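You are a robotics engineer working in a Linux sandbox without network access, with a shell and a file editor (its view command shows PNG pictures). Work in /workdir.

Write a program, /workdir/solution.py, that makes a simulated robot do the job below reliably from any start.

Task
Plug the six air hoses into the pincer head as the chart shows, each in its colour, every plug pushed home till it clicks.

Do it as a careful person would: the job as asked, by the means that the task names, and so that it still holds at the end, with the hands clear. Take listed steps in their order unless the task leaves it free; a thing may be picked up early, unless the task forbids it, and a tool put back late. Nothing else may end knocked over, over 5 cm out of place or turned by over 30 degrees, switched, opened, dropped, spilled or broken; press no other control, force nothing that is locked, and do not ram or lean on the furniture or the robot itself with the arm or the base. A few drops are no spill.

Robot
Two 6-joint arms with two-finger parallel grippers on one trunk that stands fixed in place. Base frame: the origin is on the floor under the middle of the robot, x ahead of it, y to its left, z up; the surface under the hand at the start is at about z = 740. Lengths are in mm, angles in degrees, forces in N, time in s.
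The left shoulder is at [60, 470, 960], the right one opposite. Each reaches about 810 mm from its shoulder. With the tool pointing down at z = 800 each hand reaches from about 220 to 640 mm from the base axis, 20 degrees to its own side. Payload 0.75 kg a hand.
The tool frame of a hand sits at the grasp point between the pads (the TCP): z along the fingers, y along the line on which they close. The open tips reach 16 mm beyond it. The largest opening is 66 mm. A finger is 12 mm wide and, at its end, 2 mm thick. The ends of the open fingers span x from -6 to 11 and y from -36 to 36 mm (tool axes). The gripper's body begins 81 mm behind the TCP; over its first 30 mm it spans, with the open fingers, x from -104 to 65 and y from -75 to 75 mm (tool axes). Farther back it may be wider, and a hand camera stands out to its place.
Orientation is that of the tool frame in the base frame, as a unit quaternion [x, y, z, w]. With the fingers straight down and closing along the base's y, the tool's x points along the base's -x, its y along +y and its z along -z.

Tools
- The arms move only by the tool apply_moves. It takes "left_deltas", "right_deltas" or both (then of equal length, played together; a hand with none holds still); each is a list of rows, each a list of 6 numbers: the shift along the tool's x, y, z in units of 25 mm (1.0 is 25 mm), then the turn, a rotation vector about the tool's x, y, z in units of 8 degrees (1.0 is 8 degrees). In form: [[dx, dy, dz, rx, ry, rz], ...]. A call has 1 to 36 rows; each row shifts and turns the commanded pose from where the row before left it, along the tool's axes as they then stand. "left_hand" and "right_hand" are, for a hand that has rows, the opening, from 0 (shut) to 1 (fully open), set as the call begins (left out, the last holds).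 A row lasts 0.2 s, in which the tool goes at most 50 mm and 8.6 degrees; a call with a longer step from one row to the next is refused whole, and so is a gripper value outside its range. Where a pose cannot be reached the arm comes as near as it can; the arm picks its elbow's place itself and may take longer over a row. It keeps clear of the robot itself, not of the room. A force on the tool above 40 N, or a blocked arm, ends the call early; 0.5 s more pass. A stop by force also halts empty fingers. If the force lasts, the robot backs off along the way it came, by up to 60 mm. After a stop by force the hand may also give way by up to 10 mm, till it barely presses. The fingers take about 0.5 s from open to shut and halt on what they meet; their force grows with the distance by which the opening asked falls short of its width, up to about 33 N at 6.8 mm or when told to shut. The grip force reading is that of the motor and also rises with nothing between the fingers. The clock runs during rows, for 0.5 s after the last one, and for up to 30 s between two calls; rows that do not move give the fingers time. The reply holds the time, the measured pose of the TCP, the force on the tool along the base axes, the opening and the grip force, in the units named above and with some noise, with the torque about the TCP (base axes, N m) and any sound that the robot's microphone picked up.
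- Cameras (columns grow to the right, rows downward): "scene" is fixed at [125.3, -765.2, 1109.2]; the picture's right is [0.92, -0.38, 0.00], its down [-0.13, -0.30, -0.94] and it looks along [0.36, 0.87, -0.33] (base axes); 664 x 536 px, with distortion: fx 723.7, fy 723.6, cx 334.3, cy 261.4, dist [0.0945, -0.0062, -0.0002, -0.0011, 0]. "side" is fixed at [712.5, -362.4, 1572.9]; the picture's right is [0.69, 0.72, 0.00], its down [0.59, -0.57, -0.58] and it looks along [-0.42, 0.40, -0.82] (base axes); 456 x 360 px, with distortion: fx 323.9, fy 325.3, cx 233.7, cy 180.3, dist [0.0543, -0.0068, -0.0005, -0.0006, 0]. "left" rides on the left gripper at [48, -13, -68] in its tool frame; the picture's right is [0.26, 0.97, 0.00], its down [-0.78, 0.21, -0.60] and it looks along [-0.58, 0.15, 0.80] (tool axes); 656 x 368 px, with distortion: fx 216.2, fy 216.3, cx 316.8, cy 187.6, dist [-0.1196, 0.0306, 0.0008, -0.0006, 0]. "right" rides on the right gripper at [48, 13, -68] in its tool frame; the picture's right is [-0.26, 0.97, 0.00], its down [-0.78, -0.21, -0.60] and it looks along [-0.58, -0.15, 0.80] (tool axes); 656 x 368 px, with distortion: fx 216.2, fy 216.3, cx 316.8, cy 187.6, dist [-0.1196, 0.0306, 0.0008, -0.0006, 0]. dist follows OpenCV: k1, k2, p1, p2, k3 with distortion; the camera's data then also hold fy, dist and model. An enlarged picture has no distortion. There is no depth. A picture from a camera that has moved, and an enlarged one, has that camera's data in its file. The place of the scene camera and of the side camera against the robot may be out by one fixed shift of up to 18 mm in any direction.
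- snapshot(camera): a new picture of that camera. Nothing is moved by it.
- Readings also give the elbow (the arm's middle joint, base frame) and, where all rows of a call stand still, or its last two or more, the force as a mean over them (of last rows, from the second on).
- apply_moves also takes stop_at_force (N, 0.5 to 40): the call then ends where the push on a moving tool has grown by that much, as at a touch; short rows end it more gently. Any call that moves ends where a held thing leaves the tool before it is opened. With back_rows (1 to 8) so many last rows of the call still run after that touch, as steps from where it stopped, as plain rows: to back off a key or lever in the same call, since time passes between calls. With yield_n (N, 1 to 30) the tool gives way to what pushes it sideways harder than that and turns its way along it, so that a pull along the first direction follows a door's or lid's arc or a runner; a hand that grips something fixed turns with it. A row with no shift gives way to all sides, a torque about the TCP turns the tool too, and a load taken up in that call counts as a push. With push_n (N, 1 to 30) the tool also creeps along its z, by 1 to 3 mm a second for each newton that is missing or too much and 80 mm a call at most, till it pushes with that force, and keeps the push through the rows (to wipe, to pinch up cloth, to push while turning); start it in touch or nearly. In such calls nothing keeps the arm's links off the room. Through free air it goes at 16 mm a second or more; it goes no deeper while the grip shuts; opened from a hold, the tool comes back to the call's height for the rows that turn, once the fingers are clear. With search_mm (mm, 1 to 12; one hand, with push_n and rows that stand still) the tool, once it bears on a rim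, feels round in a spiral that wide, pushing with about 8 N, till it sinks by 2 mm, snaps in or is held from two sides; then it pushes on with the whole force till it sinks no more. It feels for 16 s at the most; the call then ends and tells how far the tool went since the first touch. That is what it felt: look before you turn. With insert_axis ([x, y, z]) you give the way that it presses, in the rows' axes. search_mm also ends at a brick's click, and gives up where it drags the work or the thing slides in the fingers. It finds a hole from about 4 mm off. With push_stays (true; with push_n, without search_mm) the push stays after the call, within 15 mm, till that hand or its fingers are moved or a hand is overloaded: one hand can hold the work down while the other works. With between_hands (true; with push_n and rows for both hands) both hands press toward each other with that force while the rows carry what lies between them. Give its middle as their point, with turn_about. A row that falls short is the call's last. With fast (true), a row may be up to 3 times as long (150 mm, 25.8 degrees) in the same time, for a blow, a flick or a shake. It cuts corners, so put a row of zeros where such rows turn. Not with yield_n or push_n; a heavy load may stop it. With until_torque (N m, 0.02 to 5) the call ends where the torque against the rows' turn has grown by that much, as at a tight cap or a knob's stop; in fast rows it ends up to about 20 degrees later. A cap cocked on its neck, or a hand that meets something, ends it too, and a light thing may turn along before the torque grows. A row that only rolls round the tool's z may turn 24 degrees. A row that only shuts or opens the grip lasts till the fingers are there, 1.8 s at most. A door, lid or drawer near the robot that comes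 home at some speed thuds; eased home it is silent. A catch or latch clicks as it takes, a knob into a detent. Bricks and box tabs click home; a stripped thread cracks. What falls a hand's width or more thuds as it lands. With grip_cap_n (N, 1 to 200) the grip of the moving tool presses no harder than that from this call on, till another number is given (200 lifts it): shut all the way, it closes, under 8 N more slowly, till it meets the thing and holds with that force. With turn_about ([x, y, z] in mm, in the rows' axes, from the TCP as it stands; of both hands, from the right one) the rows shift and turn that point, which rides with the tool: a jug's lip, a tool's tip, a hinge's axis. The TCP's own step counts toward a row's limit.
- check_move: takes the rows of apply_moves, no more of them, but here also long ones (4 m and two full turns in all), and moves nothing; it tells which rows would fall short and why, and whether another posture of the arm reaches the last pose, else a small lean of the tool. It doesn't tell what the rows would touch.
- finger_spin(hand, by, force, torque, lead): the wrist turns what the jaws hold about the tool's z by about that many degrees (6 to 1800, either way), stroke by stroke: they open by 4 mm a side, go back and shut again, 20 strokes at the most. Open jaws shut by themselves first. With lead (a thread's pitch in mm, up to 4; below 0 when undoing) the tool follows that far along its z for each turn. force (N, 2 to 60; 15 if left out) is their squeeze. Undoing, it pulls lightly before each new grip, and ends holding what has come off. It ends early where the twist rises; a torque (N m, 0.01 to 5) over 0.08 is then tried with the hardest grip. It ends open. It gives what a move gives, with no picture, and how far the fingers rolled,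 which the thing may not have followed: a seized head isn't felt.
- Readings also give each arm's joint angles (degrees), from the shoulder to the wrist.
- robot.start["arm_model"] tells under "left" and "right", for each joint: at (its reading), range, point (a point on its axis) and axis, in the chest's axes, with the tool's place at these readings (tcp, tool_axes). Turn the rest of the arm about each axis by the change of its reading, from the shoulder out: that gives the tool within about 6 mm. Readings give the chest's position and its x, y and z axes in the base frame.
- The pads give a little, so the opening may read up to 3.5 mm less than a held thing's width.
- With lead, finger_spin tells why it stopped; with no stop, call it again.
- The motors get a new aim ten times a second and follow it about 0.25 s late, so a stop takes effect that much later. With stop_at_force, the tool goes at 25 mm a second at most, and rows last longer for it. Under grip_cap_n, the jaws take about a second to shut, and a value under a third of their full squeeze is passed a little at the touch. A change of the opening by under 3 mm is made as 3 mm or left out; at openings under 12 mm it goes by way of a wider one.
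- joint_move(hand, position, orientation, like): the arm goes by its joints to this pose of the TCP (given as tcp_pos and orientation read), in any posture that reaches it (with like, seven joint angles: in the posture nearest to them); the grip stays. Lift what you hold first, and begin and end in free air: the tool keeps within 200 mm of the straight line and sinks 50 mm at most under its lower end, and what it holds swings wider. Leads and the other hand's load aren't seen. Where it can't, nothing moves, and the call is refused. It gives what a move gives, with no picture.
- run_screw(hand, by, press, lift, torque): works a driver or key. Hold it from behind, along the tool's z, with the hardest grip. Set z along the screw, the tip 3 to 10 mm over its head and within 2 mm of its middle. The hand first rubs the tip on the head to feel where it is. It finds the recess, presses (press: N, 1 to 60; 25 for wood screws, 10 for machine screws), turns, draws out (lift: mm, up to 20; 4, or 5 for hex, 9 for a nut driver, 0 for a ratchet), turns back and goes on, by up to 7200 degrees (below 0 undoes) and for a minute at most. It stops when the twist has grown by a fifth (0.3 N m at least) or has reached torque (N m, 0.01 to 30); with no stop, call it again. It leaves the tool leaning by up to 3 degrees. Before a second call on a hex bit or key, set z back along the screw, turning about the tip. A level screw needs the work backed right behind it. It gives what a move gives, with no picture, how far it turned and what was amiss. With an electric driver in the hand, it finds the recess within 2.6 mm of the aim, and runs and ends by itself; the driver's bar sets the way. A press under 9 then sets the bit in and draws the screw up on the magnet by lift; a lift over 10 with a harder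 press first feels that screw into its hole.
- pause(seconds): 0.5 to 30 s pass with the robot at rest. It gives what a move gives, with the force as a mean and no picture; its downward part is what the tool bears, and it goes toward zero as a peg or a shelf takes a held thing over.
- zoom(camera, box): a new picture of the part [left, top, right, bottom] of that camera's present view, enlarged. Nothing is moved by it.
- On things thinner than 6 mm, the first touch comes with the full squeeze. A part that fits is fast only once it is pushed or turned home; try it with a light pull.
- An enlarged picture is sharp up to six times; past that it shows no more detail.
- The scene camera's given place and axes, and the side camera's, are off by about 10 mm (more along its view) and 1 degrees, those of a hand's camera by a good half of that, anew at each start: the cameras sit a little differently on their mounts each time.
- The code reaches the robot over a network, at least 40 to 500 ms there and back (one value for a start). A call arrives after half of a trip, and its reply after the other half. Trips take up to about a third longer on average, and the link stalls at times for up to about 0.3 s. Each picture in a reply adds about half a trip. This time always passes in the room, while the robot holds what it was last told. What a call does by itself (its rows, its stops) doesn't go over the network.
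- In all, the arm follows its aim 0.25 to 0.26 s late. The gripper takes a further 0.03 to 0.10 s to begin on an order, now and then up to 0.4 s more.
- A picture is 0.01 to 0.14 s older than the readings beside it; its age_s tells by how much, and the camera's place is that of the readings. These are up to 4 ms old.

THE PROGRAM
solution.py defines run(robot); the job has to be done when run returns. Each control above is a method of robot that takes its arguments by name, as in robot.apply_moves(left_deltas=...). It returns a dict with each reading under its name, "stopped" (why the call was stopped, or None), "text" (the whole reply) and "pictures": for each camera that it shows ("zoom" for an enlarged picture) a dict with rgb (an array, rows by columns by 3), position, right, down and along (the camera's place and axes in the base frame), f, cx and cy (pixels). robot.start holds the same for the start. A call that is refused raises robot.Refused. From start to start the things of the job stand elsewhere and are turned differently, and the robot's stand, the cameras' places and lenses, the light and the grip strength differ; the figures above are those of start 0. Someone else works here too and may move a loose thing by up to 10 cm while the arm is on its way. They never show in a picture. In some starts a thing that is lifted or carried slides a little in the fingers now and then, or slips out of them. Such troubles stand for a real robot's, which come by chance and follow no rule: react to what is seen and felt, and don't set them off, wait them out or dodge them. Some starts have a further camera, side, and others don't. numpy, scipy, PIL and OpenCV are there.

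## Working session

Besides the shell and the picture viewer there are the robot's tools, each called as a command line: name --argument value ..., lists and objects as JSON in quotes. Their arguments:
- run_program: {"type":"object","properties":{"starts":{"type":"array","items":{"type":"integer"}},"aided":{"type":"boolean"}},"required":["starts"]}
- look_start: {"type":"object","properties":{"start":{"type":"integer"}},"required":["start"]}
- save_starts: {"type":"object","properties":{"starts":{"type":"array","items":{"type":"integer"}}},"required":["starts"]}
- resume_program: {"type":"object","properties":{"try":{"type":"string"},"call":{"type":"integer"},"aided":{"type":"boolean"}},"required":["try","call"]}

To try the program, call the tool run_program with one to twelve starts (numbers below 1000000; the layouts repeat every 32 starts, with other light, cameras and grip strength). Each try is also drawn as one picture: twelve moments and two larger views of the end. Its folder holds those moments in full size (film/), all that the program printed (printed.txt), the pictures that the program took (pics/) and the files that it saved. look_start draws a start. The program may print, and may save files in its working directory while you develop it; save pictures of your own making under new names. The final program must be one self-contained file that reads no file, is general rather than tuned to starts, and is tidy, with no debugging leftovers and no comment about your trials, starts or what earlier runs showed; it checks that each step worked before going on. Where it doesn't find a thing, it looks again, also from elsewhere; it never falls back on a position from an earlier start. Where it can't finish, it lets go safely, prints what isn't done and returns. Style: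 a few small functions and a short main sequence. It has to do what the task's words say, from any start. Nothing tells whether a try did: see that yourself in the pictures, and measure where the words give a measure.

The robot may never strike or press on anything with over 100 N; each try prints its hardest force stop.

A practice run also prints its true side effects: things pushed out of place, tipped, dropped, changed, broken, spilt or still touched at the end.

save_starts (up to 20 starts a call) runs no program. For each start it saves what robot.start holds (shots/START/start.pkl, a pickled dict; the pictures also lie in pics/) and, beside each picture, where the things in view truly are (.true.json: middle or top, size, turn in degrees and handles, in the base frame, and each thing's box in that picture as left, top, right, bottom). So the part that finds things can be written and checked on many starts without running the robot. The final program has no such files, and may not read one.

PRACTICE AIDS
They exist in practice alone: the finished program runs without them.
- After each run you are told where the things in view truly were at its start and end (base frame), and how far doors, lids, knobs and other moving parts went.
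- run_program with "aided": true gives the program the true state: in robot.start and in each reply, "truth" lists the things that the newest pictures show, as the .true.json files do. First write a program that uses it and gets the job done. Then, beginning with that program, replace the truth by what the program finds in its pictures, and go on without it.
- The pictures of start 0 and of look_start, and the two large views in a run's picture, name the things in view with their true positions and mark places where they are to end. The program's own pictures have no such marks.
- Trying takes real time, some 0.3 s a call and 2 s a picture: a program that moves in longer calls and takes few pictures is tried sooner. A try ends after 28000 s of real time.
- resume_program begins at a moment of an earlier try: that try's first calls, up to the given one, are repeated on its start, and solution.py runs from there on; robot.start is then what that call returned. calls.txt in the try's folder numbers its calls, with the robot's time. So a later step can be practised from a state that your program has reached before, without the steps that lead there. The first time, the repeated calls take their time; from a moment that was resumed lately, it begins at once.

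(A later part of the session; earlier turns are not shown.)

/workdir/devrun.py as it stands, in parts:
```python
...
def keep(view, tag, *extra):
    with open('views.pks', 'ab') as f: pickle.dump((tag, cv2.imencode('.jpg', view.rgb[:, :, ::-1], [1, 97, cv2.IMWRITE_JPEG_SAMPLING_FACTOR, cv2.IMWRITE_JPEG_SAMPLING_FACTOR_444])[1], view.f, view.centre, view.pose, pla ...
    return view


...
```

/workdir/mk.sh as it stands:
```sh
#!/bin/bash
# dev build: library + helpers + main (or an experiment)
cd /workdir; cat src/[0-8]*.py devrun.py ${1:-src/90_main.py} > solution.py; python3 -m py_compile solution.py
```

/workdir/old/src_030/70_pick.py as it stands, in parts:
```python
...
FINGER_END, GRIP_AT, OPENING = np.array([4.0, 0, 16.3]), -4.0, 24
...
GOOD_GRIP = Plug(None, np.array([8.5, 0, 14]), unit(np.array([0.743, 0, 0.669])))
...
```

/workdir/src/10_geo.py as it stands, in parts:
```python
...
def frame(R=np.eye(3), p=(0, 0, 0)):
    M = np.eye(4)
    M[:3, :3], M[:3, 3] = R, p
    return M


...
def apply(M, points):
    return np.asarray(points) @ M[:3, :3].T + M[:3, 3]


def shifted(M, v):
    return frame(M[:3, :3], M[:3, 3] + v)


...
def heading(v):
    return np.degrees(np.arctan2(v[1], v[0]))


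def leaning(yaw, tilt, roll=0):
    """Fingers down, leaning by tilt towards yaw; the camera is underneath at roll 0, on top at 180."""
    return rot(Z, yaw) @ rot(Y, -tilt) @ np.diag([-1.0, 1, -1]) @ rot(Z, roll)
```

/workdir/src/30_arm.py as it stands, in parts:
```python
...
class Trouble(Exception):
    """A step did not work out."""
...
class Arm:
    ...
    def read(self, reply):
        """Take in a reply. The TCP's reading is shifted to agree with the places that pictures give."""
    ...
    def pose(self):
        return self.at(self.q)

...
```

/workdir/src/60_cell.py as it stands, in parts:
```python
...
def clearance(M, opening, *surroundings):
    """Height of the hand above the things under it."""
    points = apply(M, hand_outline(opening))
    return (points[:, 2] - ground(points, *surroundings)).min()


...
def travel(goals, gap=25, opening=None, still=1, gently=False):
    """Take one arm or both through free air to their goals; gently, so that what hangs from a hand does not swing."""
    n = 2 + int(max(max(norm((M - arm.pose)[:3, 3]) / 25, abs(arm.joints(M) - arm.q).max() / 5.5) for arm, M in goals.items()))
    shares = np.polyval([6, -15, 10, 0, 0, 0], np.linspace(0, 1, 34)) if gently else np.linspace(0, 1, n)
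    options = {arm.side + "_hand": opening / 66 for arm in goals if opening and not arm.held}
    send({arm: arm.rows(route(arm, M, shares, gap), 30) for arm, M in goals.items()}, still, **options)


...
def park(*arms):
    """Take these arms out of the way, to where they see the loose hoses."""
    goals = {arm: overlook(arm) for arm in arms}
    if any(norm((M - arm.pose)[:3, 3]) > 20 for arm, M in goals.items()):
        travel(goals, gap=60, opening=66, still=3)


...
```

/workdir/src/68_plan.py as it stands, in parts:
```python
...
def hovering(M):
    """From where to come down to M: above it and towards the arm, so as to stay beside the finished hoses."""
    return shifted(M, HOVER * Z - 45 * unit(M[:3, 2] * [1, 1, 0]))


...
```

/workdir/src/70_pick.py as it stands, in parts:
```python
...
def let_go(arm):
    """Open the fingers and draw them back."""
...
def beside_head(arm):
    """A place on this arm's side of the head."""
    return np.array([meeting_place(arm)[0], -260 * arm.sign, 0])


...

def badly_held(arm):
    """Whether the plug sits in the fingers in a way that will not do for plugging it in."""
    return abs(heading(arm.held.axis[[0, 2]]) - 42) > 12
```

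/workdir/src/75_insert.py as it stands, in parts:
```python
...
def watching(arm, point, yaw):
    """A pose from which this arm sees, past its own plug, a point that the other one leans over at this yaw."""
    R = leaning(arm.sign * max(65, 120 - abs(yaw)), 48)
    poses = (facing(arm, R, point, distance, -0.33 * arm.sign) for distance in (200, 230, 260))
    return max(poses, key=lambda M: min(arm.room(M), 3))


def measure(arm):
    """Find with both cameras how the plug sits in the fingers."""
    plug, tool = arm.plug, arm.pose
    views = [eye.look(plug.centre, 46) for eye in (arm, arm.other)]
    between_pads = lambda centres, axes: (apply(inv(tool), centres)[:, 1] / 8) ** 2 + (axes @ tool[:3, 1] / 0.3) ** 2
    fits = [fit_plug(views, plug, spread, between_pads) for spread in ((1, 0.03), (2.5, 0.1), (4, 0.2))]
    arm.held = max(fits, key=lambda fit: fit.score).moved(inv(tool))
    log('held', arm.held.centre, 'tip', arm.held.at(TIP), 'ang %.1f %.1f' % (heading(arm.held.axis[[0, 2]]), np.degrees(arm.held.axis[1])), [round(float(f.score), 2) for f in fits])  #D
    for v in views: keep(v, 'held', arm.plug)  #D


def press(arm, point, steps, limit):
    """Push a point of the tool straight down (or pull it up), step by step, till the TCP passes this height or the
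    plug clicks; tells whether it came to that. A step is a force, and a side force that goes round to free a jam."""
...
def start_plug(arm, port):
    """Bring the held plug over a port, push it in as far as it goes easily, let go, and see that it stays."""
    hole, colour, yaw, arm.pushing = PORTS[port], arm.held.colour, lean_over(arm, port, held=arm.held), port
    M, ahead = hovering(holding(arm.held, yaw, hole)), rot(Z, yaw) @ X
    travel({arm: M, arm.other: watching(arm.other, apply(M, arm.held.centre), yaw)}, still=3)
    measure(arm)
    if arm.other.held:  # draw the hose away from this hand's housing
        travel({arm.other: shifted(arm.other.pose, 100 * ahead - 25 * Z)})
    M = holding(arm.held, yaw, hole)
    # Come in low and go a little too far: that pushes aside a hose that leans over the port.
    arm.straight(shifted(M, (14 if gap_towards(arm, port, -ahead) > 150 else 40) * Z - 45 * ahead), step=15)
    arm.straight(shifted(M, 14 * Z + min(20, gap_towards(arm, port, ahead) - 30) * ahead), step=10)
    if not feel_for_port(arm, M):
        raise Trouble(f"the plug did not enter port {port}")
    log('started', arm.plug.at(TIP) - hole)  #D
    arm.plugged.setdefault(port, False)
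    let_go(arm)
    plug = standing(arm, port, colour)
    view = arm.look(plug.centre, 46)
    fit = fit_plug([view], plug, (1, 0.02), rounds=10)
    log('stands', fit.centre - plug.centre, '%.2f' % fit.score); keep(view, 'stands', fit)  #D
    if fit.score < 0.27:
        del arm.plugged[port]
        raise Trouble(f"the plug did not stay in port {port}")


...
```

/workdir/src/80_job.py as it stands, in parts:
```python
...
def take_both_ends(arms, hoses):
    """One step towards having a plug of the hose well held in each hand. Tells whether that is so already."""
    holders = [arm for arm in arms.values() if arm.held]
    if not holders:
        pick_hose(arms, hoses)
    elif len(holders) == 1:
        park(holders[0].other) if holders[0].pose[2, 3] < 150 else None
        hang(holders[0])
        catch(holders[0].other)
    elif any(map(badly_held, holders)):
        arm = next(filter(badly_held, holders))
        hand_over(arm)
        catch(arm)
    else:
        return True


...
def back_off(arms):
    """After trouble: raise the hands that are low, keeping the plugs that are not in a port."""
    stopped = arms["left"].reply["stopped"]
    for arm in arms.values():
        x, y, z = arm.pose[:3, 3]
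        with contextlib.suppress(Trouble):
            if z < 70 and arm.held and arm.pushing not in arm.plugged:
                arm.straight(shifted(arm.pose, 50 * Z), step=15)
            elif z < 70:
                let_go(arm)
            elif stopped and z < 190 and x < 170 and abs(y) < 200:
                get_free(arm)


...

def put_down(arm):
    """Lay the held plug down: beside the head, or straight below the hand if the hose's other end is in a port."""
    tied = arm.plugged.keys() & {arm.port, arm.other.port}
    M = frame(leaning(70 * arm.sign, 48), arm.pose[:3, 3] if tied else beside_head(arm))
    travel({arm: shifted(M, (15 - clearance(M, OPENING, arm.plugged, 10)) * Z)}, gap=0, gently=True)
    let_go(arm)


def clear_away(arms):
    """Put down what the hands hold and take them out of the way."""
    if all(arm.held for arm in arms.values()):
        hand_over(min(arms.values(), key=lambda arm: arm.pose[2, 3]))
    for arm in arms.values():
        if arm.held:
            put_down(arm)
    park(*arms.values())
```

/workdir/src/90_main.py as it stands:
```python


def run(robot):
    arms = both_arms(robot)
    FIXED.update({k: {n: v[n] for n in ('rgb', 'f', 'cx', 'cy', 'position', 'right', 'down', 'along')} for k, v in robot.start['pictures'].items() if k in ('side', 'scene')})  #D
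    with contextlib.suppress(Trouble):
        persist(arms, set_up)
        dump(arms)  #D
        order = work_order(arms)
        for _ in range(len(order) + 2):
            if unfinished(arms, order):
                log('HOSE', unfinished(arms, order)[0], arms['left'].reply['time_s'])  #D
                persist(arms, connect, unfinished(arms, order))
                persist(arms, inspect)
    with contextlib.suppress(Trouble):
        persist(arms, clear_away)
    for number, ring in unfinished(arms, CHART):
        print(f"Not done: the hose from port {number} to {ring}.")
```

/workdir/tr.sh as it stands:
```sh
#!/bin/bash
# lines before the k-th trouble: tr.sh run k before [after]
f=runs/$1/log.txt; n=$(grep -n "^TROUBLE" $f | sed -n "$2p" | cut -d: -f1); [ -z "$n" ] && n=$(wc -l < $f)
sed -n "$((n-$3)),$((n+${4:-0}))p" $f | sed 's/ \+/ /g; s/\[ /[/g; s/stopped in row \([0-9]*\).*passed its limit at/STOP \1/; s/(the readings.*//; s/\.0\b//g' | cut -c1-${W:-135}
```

View /workdir/v/a.png

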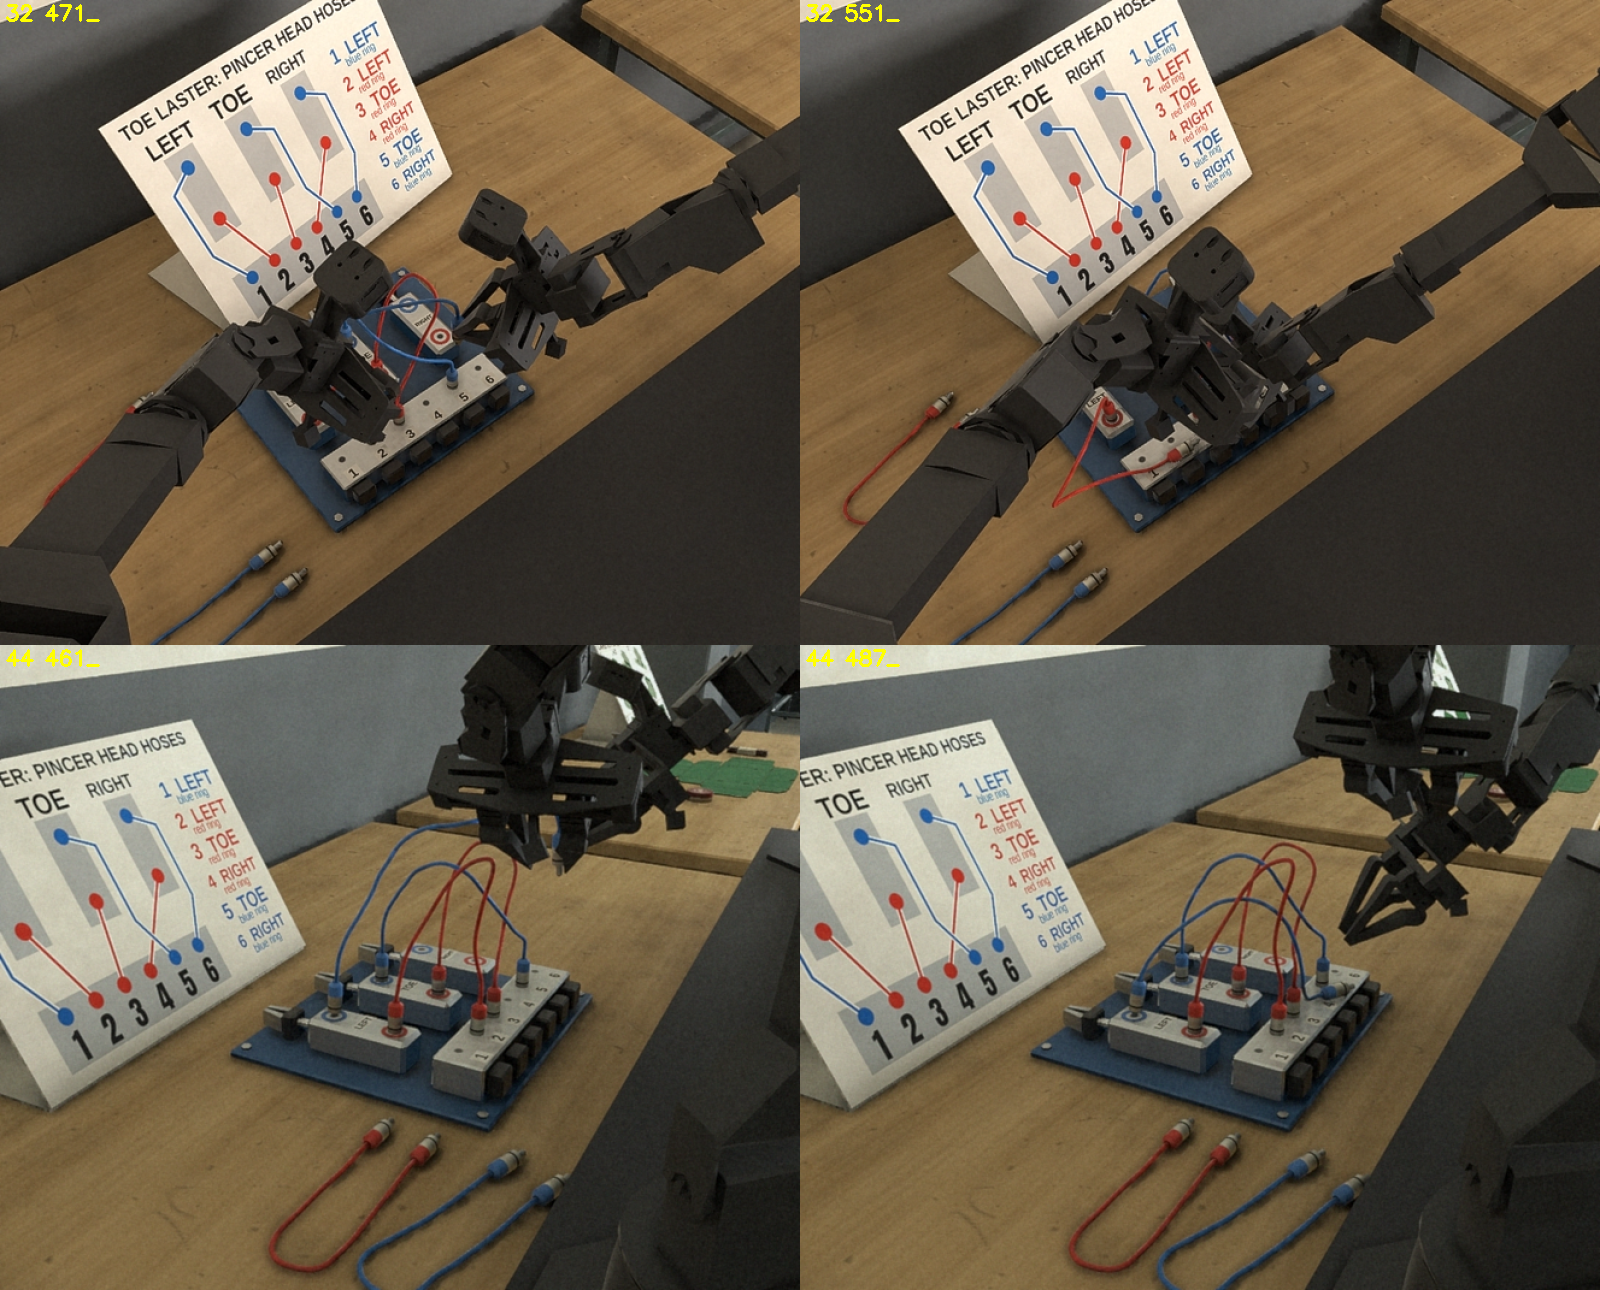

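```bash
cd /workdir && ./tr.sh 045_start32 1 0 22 | sed 's/stops so far.*//' | grep "held\|PORT\|above"; ./tr.sh 045_start32 3 14 12 | sed 's/stops so far.*//'; cat runs/04[35]*/log.txt | grep '^held' | python3 -c "
import sys,re,numpy as np
a=np.array([[float(re.search(r'ang (\S+)',l)[1]),max(eval(l[l.rindex('['):]))] for l in sys.stdin]); print(len(a),np.percentile(a,[0,1,2,3,5,50,95,99,100],axis=0).T.round(2)); print(a[(a[:,1]<.36)|(abs(a[:,0]-42)>12)])"
```

```text
PORT 4 right 30 54 991.8
held [8.2 -0.3 -6.3] tip [21.1 -0.2 10.3] ang 52.1 0.4 [0.09, 0.13, 0.16]
 press 0 sunk 0.5 [-0. -0. 0.] 0
TROUBLE the plug did not enter port 4 1109.6
 r 1111.6 p [10.8 -20.4 45.8] e [-2.9 -6.1 -22.1] F [1.1 1.5 -4.2] q [68 40 85 -41 34 67] w 12.2 
PORT 4 right 90 68 1111.6
route right 25 lift 70 70 0
 r 1118.6 p [-3.5 -50.9 158.3] e [-2.8 3.7 7.2] F [4.3 6.4 -1.4] q [52 23 91 37 41 -63] w 12.2 
 l 1118.6 p [-88. -21.6 231.6] e [1.8 2.3 -1.2] F [0.3 2.5 0.5] q [67 0 112 -6 20 6] w 31.5 
held [6.3 0.1 -9.6] tip [26.5 0.2 -3.8] ang 16.1 0.4 [0.11, 0.11, 0.14]
 r 1123 p [1.1 -49.9 77.3] e [1.1 4.1 12.9] F [1.1 1.1 1.8] q [45 38 108 121 54 -151] w 12.2 
 r 1125.4 p [7.4 -6.5 36.4] e [7.3 -7.5 -2. ] F [-4.1 -9.4 7.9] q [49 48 98 125 50 -151] w 12.2 
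 r 1127.4 p [5.9 -9.2 37.1] e [5.9 -0.2 9.7] F [-4.2 -11.7 15.8] q [49 48 99 126 51 -152] w 12.2 
 r 1129.3 p [3.9 -8.5 38.4] e [3.9 0.4 11. ] F [-6. -17.5 26.1] q [49 48 99 126 52 -152] w 12.2 
 r 1131.3 p [4.5 -8. 37.9] e [4.4 1. 10.5] F [-7.7 -19.7 28.2] q [49 48 99 126 51 -152] w 12.2 
 r 1133.3 p [4.1 -7.4 38.2] e [4.1 1.5 10.8] F [-0.2 0.3 0.9] q [49 48 98 126 52 -152] w 12.2 STOP 7 40 N 
TROUBLE STOP 7 40 N 
 r 1135.4 p [3.5 -8.6 79.9] e [-0.6 -1.1 -8.3] F [3.9 4.6 -4.9] q [49 41 100 122 49 -147] w 12.2 
PORT 4 right 90 120 1135.4
route right 5 lift 40 40 0
 r 1138 p [-0.5 -52.2 157. ] e [-0.4 1.8 2.6] F [4.1 4.7 -3.6] q [45 26 109 113 48 -138] w 12.2 
 l 1138 p [-89.5 -23.1 231.5] e [0. 0.8 -1.2] F [-1.1 1.1 -1.2] q [67 0 112 -5 20 5] w 31.5 
held [1.8 -0.3 4. ] tip [22.2 -0.9 9. ] ang 13.9 -1.6 [0.12, 0.17, 0.18]
 r 1142.1 p [-1.9 -67.4 74.1] e [-1.7 1. 10.4] F [-0.8 0.6 2.9] q [43 38 112 122 58 -152] w 12.2 
 r 1144.5 p [7.5 -18.6 40.1] e [7.7 -5.1 2.4] F [-3.7 -7.9 8.7] q [47 48 100 126 55 -152] w 12.2 
 r 1146.5 p [5.1 -21.5 41.4] e [5.3 1.9 14.7] F [-6. -14.2 23.6] q [47 48 101 126 56 -152] w 12.2 
 r 1148.5 p [4.9 -21.3 41.6] e [5.1 2.2 14.9] F [-0.4 1.1 -1. ] q [47 48 101 126 56 -153] w 12.2 STOP 7 40 N 
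TROUBLE STOP 7 40 N 
 r 1150.5 p [5.1 -21.7 84.3] e [0.1 -0.5 -7.4] F [4. 5.3 -5.2] q [47 41 103 123 53 -148] w 12.2 
320 [[13.1  16.23 27.93 31.93 34.17 42.4  45.9  48.34 52.1 ]
 [ 0.14  0.18  0.19  0.32  0.35  0.48  0.53  0.55  0.58]]
[[27.4   0.45]
 [46.6   0.35]
 [40.    0.34]
 [44.8   0.35]
 [47.6   0.35]
 [46.8   0.3 ]
 [45.3   0.31]
 [38.2   0.33]
 [45.8   0.33]
 [52.1   0.16]
 [16.1   0.14]
 [13.9   0.18]
 [17.4   0.18]
 [16.1   0.18]
 [13.1   0.19]
 [16.8   0.19]
 [28.8   0.5 ]
 [42.8   0.35]
 [45.4   0.34]
 [44.    0.17]
 [42.7   0.35]]
```

```bash
cd /workdir && cp -r src old/src_045 && python3 - <<'E'
def sub(f,a,b):
    s=open(f).read(); assert s.count(a)==1,(f,a); open(f,'w').write(s.replace(a,b))
sub('src/75_insert.py','''    travel({arm: M, arm.other: watching(arm.other, apply(M, arm.held.centre), yaw)}, still=3)
    measure(arm)
''','''    if arm.other.pose[2, 3] < 130:  # rise above the hoses' arches before crossing them
        travel({arm.other: hovering(arm.other.pose)})
    travel({arm: M, arm.other: watching(arm.other, apply(M, arm.held.centre), yaw)}, still=3)
    measure(arm)
''')
sub('src/75_insert.py','''    for v in views: keep(v, 'held', arm.plug)  #D
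''','''    for v in views: keep(v, 'held', arm.plug)  #D
    if arm.held.score < 0.24 or twist(arm) > 24:
        put_down(arm)
        raise Trouble("the plug did not sit properly in the fingers")
''')
sub('src/75_insert.py','''"""Find with both cameras how the plug sits in the fingers."""''','''"""Find with both cameras how the plug sits in the fingers; put it down if that will not do."""''')
sub('src/70_pick.py','''def badly_held(arm):
    """Whether the plug sits in the fingers in a way that will not do for plugging it in."""
    return abs(heading(arm.held.axis[[0, 2]]) - 42) > 12
''','''def twist(arm):
    """By how many degrees the held plug is turned from the grip for plugging in."""
    return abs(heading(arm.held.axis[[0, 2]]) - heading(GOOD_GRIP.axis[[0, 2]]))


def put_down(arm):
    """Lay the held plug down: beside the head, or straight below the hand if the hose's other end is not free."""
    tied = arm.other.held or arm.plugged.keys() & {arm.port, arm.other.port}
    M = arm.pose if tied else frame(leaning(70 * arm.sign, 48), beside_head(arm))
    travel({arm: shifted(M, (15 - clearance(M, OPENING, arm.plugged, 10)) * Z)}, gap=0, gently=True)
    let_go(arm)
''')
s=open('src/80_job.py').read(); i=s.index('def put_down'); j=s.index('def clear_away'); open('src/80_job.py','w').write(s[:i]+s[j:])
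sub('src/80_job.py','''    elif any(map(badly_held, holders)):
        arm = next(filter(badly_held, holders))
''','''    elif max(map(twist, holders)) > 12:
        arm = max(holders, key=twist)
''')
sub('src/80_job.py','''        park(holders[0].other) if holders[0].pose[2, 3] < 150 else None
''','''        if holders[0].pose[2, 3] < 150:
            park(holders[0].other)
''')
sub('src/80_job.py','''    stopped = arms["left"].reply["stopped"]
''','''    stopped = arms["left"].reply["stopped"] or ""
''')
sub('src/80_job.py','elif stopped and z < 190','elif arm.side + " hand" in stopped and z < 190')
E
./mk.sh; cat runs/04*/log.txt | grep -o "^TROUBLE stopped in row [0-9]* ([^)]*)[^(;]*" | sed 's/row [0-9]*/row/; s/at [0-9]* N//' | sort | uniq -c; grep -n "def route" -A10 src/60_cell.py | head -12
```

```text
      2 TROUBLE stopped in row (left hand): the arm was blocked
     19 TROUBLE stopped in row (left hand): the arm was blocked 
     48 TROUBLE stopped in row (left hand): the force on the tool passed its limit  
      5 TROUBLE stopped in row (left hand): the held thing left the tool
     15 TROUBLE stopped in row (right hand): the force on the tool passed its limit  
      5 TROUBLE stopped in row (right hand): the held thing left the tool
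20:def route(arm, M, shares, gap):
21-    """Joint waypoints to M: the TCP on a straight line, raised where the hand needs it."""
22-    joints, line = arm.q + np.outer(shares, arm.joints(M) - arm.q), arm.pose[:3, 3] + np.outer(shares, (M - arm.pose)[:3, 3])
23-    lack = [gap - clearance(arm.at(arm.with_wrist(q, p)), arm.width, arm.plugged, 20, True) for q, p in zip(joints, line)]
24-    steps = abs(np.arange(len(shares)) - np.arange(len(shares))[:, None])
25-    lift = np.clip((lack - 15.0 * np.maximum(steps - 1, 0)).max(1), 0, None)
26-    if lift.max() > 0: log('route', arm.side, len(shares), 'lift', lift.max().round(), lift[0].round(), lift[-1].round())  #D
27-    return [arm.with_wrist(q, p + up * Z) for q, p, up in zip(joints, line, lift)] + [joints[-1]]
28-
29-
30-def travel(goals, gap=25, opening=None, still=1, gently=False):
```

```bash
cd /workdir && ls && ls src && wc -l src/* && cat mk.sh
```

```text
__pycache__
base.py
cal0.py
cn.sh
dev.py
devrun.py
e.py
e_full.py
e_hook.py
e_res.py
entry.py
exp0.py
fin.py
heads.pkl
kin.py
kv.py
lag.py
lg.sh
lib.py
log.txt
m1.py
mk.sh
mont.py
old
pairs.py
pics
pk.py
plan_test.py
plot.py
pushes.py
ring.py
runs
seq.py
shots
show.py
solution.py
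src
start0
t.py
t2.py
t3.py
t4.py
t5.py
t6.py
t_reach.py
tr.sh
truth.py
v
vis0.py
vis1.py
00_head.py
10_geo.py
20_kin.py
30_arm.py
40_view.py
50_plug.py
60_cell.py
65_find.py
68_plan.py
70_pick.py
75_insert.py
80_job.py
90_main.py
   28 src/00_head.py
   52 src/10_geo.py
   54 src/20_kin.py
  154 src/30_arm.py
   92 src/40_view.py
   71 src/50_plug.py
  111 src/60_cell.py
   64 src/65_find.py
  118 src/68_plan.py
  164 src/70_pick.py
  167 src/75_insert.py
  122 src/80_job.py
   18 src/90_main.py
 1215 total
#!/bin/bash
# dev build: library + helpers + main (or an experiment)
cd /workdir; cat src/[0-8]*.py devrun.py ${1:-src/90_main.py} > solution.py; python3 -m py_compile solution.py
```

```bash
cd /workdir && for f in src/0* src/1* src/2* src/3*; do echo "#### $f"; cat $f; done
```

```text
#### src/00_head.py
import contextlib
import functools

import cv2
import numpy as np
from scipy.optimize import least_squares, linear_sum_assignment
from scipy.spatial.transform import Rotation
import pickle  #D
np.set_printoptions(suppress=True, precision=1, linewidth=200)  #D
LOG = open('log.txt', 'a')  #D
def log(*a): print(*a, file=LOG, flush=True)  #D

# The chart in working order: the middle pincer first, and red before the blue that arches over it.
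CHART = [("3", "TOE red"), ("5", "TOE blue"), ("2", "LEFT red"), ("1", "LEFT blue"), ("4", "RIGHT red"), ("6", "RIGHT blue")]
SPARE = "4"  # while it is free, a plug can stand in this port to change hands

# The head's frame: origin in the middle of the numbered row, x towards the pincers, z up.
PORTS = {str(i + 1): (0, 100 - 40 * i) for i in range(6)}
PORTS.update({f"{name} {colour}": (x, y) for colour, x in (("red", 67), ("blue", 132))
              for name, y in (("LEFT", 95), ("TOE", 0), ("RIGHT", -95))})
PORTS = {name: np.array([x, y, 0.0]) for name, (x, y) in PORTS.items()}
HOLES = np.array(list(PORTS.values()))
TABLE = -43.0
# Solid parts as (x from, x to, y from, y to, top).
BLOCKS = np.array([(-52, 215, -148, 148, -35), (-47, 16, -118, 118, 0)]
                  + [(50, 148, y - 18, y + 18, 0) for y in (-95, 0, 95)]
                  + [(148, 215, y - 14, y + 14, -6) for y in (-95, 0, 95)], float)
CHART_ROOM = np.array([(x, 450, -260, 260, top) for x, top in ((255, 55), (295, 155), (335, 240))], float)
#### src/10_geo.py


# ---------------------------------------------------------------- geometry

X, Y, Z = np.eye(3)


def frame(R=np.eye(3), p=(0, 0, 0)):
    M = np.eye(4)
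    M[:3, :3], M[:3, 3] = R, p
    return M


def inv(M):
    return frame(M[:3, :3].T, -M[:3, :3].T @ M[:3, 3])


def rot(axis, degrees=1):
    return cv2.Rodrigues(np.radians(degrees) * np.asarray(axis, float))[0]


def to_vec(M):
    return np.r_[M[:3, 3], np.degrees(cv2.Rodrigues(M[:3, :3])[0].ravel())]


def from_vec(v):
    return frame(rot(v[3:]), v[:3])


def apply(M, points):
    return np.asarray(points) @ M[:3, :3].T + M[:3, 3]


def shifted(M, v):
    return frame(M[:3, :3], M[:3, 3] + v)


def norm(v):
    return np.linalg.norm(v, axis=-1)


def unit(v):
    return v / (norm(v)[..., None] + 1e-12)


def heading(v):
    return np.degrees(np.arctan2(v[1], v[0]))


def leaning(yaw, tilt, roll=0):
    """Fingers down, leaning by tilt towards yaw; the camera is underneath at roll 0, on top at 180."""
    return rot(Z, yaw) @ rot(Y, -tilt) @ np.diag([-1.0, 1, -1]) @ rot(Z, roll)
#### src/20_kin.py


# ---------------------------------------------------------------- kinematics

SIGN = {"left": -1, "right": 1}
UPPER, FORE, HAND = np.hypot(300, 60), 300.0, 199.7
LOW, HIGH = np.array([[-170, -100, 5, -168, 12, -168], [170, 68, 172, 168, 121, 168.0]])
REACH = 596
STAND = np.array([172, 825])  # the robot's own stand reaches this far ahead and this high
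STIFFNESS = np.array([50, 270, 225, 45, 45, 15.0])


def shoulder(side):
    return np.array([60, -470 * SIGN[side], 960.0])


def forward(side, q):
    s = SIGN[side]
    upper = rot(Z, s * q[0]) @ rot(Y, q[1])
    fore = upper @ rot(Y, q[2])
    R = fore @ rot(Z, s * q[3]) @ rot(Y, q[4]) @ rot(Z, s * q[5])
    return frame(R, shoulder(side) + upper @ [60, 0, 300] + FORE * fore[:, 2] + HAND * R[:, 2])


def inverse(side, M):
    """Joint angles with the elbow up and the wrist unflipped; a pose too far away is approached."""
    s, w = SIGN[side], M[:3, 3] - HAND * M[:3, 2] - shoulder(side)
    d = min(norm(w), REACH + 6)
    zenith = np.arctan2(norm(w[:2]), w[2])
    upper = np.degrees(zenith - np.arccos((UPPER ** 2 + d * d - FORE ** 2) / (2 * UPPER * d)) - np.arctan(0.2))
    fore = np.degrees(zenith + np.arccos((FORE ** 2 + d * d - UPPER ** 2) / (2 * FORE * d)))
    R = (rot(Z, heading(w)) @ rot(Y, fore)).T @ M[:3, :3]
    return np.array([s * heading(w), upper, fore - upper, s * heading(R[:2, 2]),
                     np.degrees(np.arccos(np.clip(R[2, 2], -1, 1))), s * heading(R[2, :2] * [-1, 1])])


def lead_for(side, q, point, force):
    """Degrees by which the joints must be aimed ahead for a point of the tool to push with this force."""
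    torques = [(apply(forward(side, q + e), point) - apply(forward(side, q - e), point)) @ force / 1000 / np.radians(2)
               for e in np.eye(6)]
    return np.degrees(torques / STIFFNESS)


@functools.lru_cache
def hand_outline(opening):
    """Points on the hand's outer edges in the tool frame."""
    w, edges = opening / 2, []
    for y in (-27, 0, 27):
        edges += [[(-40, y, -80), (-104, y, -98), (-116, y, -121), (-75, y, -140), (-35, y, -200)],
                  [(30, y, -75), (54, y, -72), (62, y, -83), (35, y, -200)]]
    for s, t in ((1, 1), (1, -1), (-1, 1), (-1, -1)):
        edges += [[(4 + 5 * t, s * (w + 2), 16), (3 + 13 * t, s * (w + 13), -13), (28 * t, s * (w + 21), -50),
                   (24 * t, 77 * s, -73), (24 * t, 77 * s, -99)], [(4 + 5 * t, s * w, 16), (28 * t, s * w, -50)]]
    return np.vstack([np.linspace(a, b, 6) for edge in edges for a, b in zip(edge, edge[1:])])
#### src/30_arm.py


# ---------------------------------------------------------------- arms

class Trouble(Exception):
    """A step did not work out."""


def camera_pose(picture):
    U, _, V = np.linalg.svd(np.array([picture["right"], picture["down"], picture["along"]]).T)
    return frame(U @ V, picture["position"])


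class Arm:
    """One arm in the head's frame. Its true pose is the reading corrected by the calibration."""

    def __init__(self, robot, side, plugged):
        self.robot, self.side, self.sign, self.plugged = robot, side, SIGN[side], plugged
        self.lens, self.gaps = robot.start["pictures"][side], [np.zeros(3)]
        self.read(robot.start)
        self.base, self.offsets = frame(p=(-400, 0, TABLE - 740)), np.zeros(6)
        turn = inv(self.tcp) @ camera_pose(self.lens)
        self.mount = self.nominal_mount = frame(turn[:3, :3], (47.5, 12.6 * self.sign, -67.6))
        self.other = self.held = self.port = self.pushing = None
        self.misses = []

    def read(self, reply):
        """Take in a reply. The TCP's reading is shifted to agree with the places that pictures give."""
        turn = Rotation.from_quat(reply[self.side + "_orientation"]).as_matrix()
        self.tcp = frame(turn, reply[self.side + "_tcp_pos"])
        self.reading = inverse(self.side, shifted(self.tcp, np.median(self.gaps, 0)))
        self.force = np.array(reply.get(self.side + "_mean force", reply[self.side + "_contact_force"]))
        self.width = reply[self.side + "_gripper_width"]
        self.reply = reply

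    @property
    def q(self):
        return self.reading + self.offsets

    @property
    def pose(self):
        return self.at(self.q)

    @property
    def plug(self):
        """The held plug in the head's frame (held is the same in the tool's frame)."""
        return self.held.moved(self.pose)

    def at(self, q):
        return self.base @ forward(self.side, q)

    def joints(self, M):
        return inverse(self.side, inv(self.base) @ M)

    def azimuth(self, point):
        """The heading from the shoulder to a point."""
        return heading(point - apply(self.base, shoulder(self.side)))

    def room(self, M):
        """About how many degrees the arm is from a joint limit or from its stand; negative if out of reach."""
        reading = self.joints(M) - self.offsets
        stretch = REACH - norm(apply(inv(self.base) @ M, -HAND * Z) - shoulder(self.side))
        stand = (apply(forward(self.side, reading), hand_outline(66))[:, [0, 2]] - STAND).max(1).min()
        return min((reading - LOW).min(), (HIGH - reading).min(), stretch / 2, stand / 2)

    def with_wrist(self, q, position):
        """Keep the wrist angles of q and bring the TCP to position with the first three joints."""
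        q = q.copy()
        for _ in range(10):
            q[:3] += 0.7 * (self.joints(frame(self.at(q)[:3, :3], position)) - q)[:3]
        return q

    def rows(self, waypoints, step, start=None):
        """Rows through joint waypoints. Starting from the measured pose takes up what the joints lag."""
        rows, q0 = [], self.reading if start is None else start - self.offsets
        for q1 in np.reshape(waypoints, (-1, 6)) - self.offsets:
            gap = to_vec(inv(forward(self.side, q0)) @ forward(self.side, q1))
            n = int(max(norm(gap[:3]) / step, norm(gap[3:]) / 6.5, abs(q1 - q0).max() / 10)) + 1
            poses = [forward(self.side, q) for q in np.linspace(q0, q1, n + 1)]
            rows += [(to_vec(inv(a) @ b) / [25, 25, 25, 8, 8, 8]).tolist() for a, b in zip(poses, poses[1:])]
            q0 = q1
        self.target = self.at(q0 + self.offsets)[:3, 3]  #D
        return rows

    def play(self, waypoints, opening=None, still=1, step=30, start=None):
        options = {} if opening is None else {self.side + "_hand": opening / 66}
        send({self: self.rows(waypoints, step, start)}, still, **options)

    def line(self, M):
        """Joint waypoints that take the TCP along a straight line."""
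        gap = to_vec(inv(self.pose) @ M)
        n = int(max(norm(gap[:3]) / 20, norm(gap[3:]) / 6)) + 1
        return [self.joints(self.pose @ from_vec(gap * k / n)) for k in range(1, n + 1)]

    def straight(self, M, **options):
        self.play(self.line(M), **options)

    def settle(self, M, tolerance=1.0, tries=5):
        """Reach M precisely. Every joint arrives the way it turns in a descent, so its friction repeats."""
        q = self.joints(M)
        rise = self.joints(shifted(M, 8 * Z)) - q
        back = q + rise + np.where(abs(rise) > 0.05, np.sign(rise), -1) * [1.2, 1.0, 0.9, 1.0, 1.0, 1.0]
        for attempt in range(tries):
            start = self.q if attempt < 2 else (self.q + q) / 2
            self.play([back, back, *np.linspace(back, q, 4)], start=start)
            if norm((self.pose[:3, 3] - M[:3, 3]) * [1, 1, 0.6]) < tolerance:
                break

    def zoom(self, box):
        """An undistorted picture with the calibrated camera pose."""
        picture = self.robot.zoom(camera=self.side, box=[int(b) for b in box])["pictures"]["zoom"]
        tcp = camera_pose(picture) @ inv(self.nominal_mount)
        self.gaps.append(tcp[:3, 3] - self.tcp[:3, 3])
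        reading = inverse(self.side, tcp)
        return View(picture, reading, self.at(reading + self.offsets) @ self.mount)

    def look(self, point, radius):
        """An enlarged picture round a point."""
        p = apply(inv(self.pose @ self.mount), point)
        rows, columns = self.lens["rgb"].shape[:2]
        half = np.clip(radius * self.lens["f"] / p[2], 55, 240) * np.array([1, rows / columns])
        middle = p[:2] / p[2] * self.lens["f"] + [self.lens["cx"], self.lens["cy"]]
        middle = np.clip(middle, half, [columns, rows] - half)
        return self.zoom(np.r_[middle - half, middle + half])


def send(rows, still=1, **options):
    """Play the rows of one arm or of both. A stop, or a plug that is no longer held, is trouble."""
    first = next(iter(rows))
    count = max(map(len, rows.values())) + still
    for i in range(0, count, 36):
        deltas = {arm.side + "_deltas": (own + [[0.0] * 6] * count)[i:min(i + 36, count)] for arm, own in rows.items()}
        try:
            reply = first.robot.apply_moves(**deltas, **options)
        except first.robot.Refused as refusal:
            raise Trouble(f"a move was refused: {refusal}")
        for arm in (first, first.other):
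            arm.read(reply)
        odd = [l for l in reply['text'].split('\n') if not l.startswith(('time_s', 'left_', 'right_', 'chest', 'left joints', 'right joints'))]  #D
        for a in rows: log('  ', a.side[0], reply['time_s'], 'p', a.pose[:3, 3], 'e', a.pose[:3, 3] - a.target, 'F', a.force, 'q', a.q.round().astype(int), 'w', a.width, reply['stopped'] or '', *odd)  #D
        if "snap" in reply["text"] and first.pushing:
            first.plugged[first.pushing] = True
        lost = [arm for arm in (first, first.other) if arm.held and arm.width < 8]
        for arm in lost:
            arm.held = None
        if lost or reply["stopped"]:
            raise Trouble(reply["stopped"] or "a plug slipped out of the fingers")


def both_arms(robot):
    plugged = {}  # the ports with a plug in them, and whether it has clicked
    left, right = Arm(robot, "left", plugged), Arm(robot, "right", plugged)
    left.other, right.other = right, left
    return {"left": left, "right": right}
```

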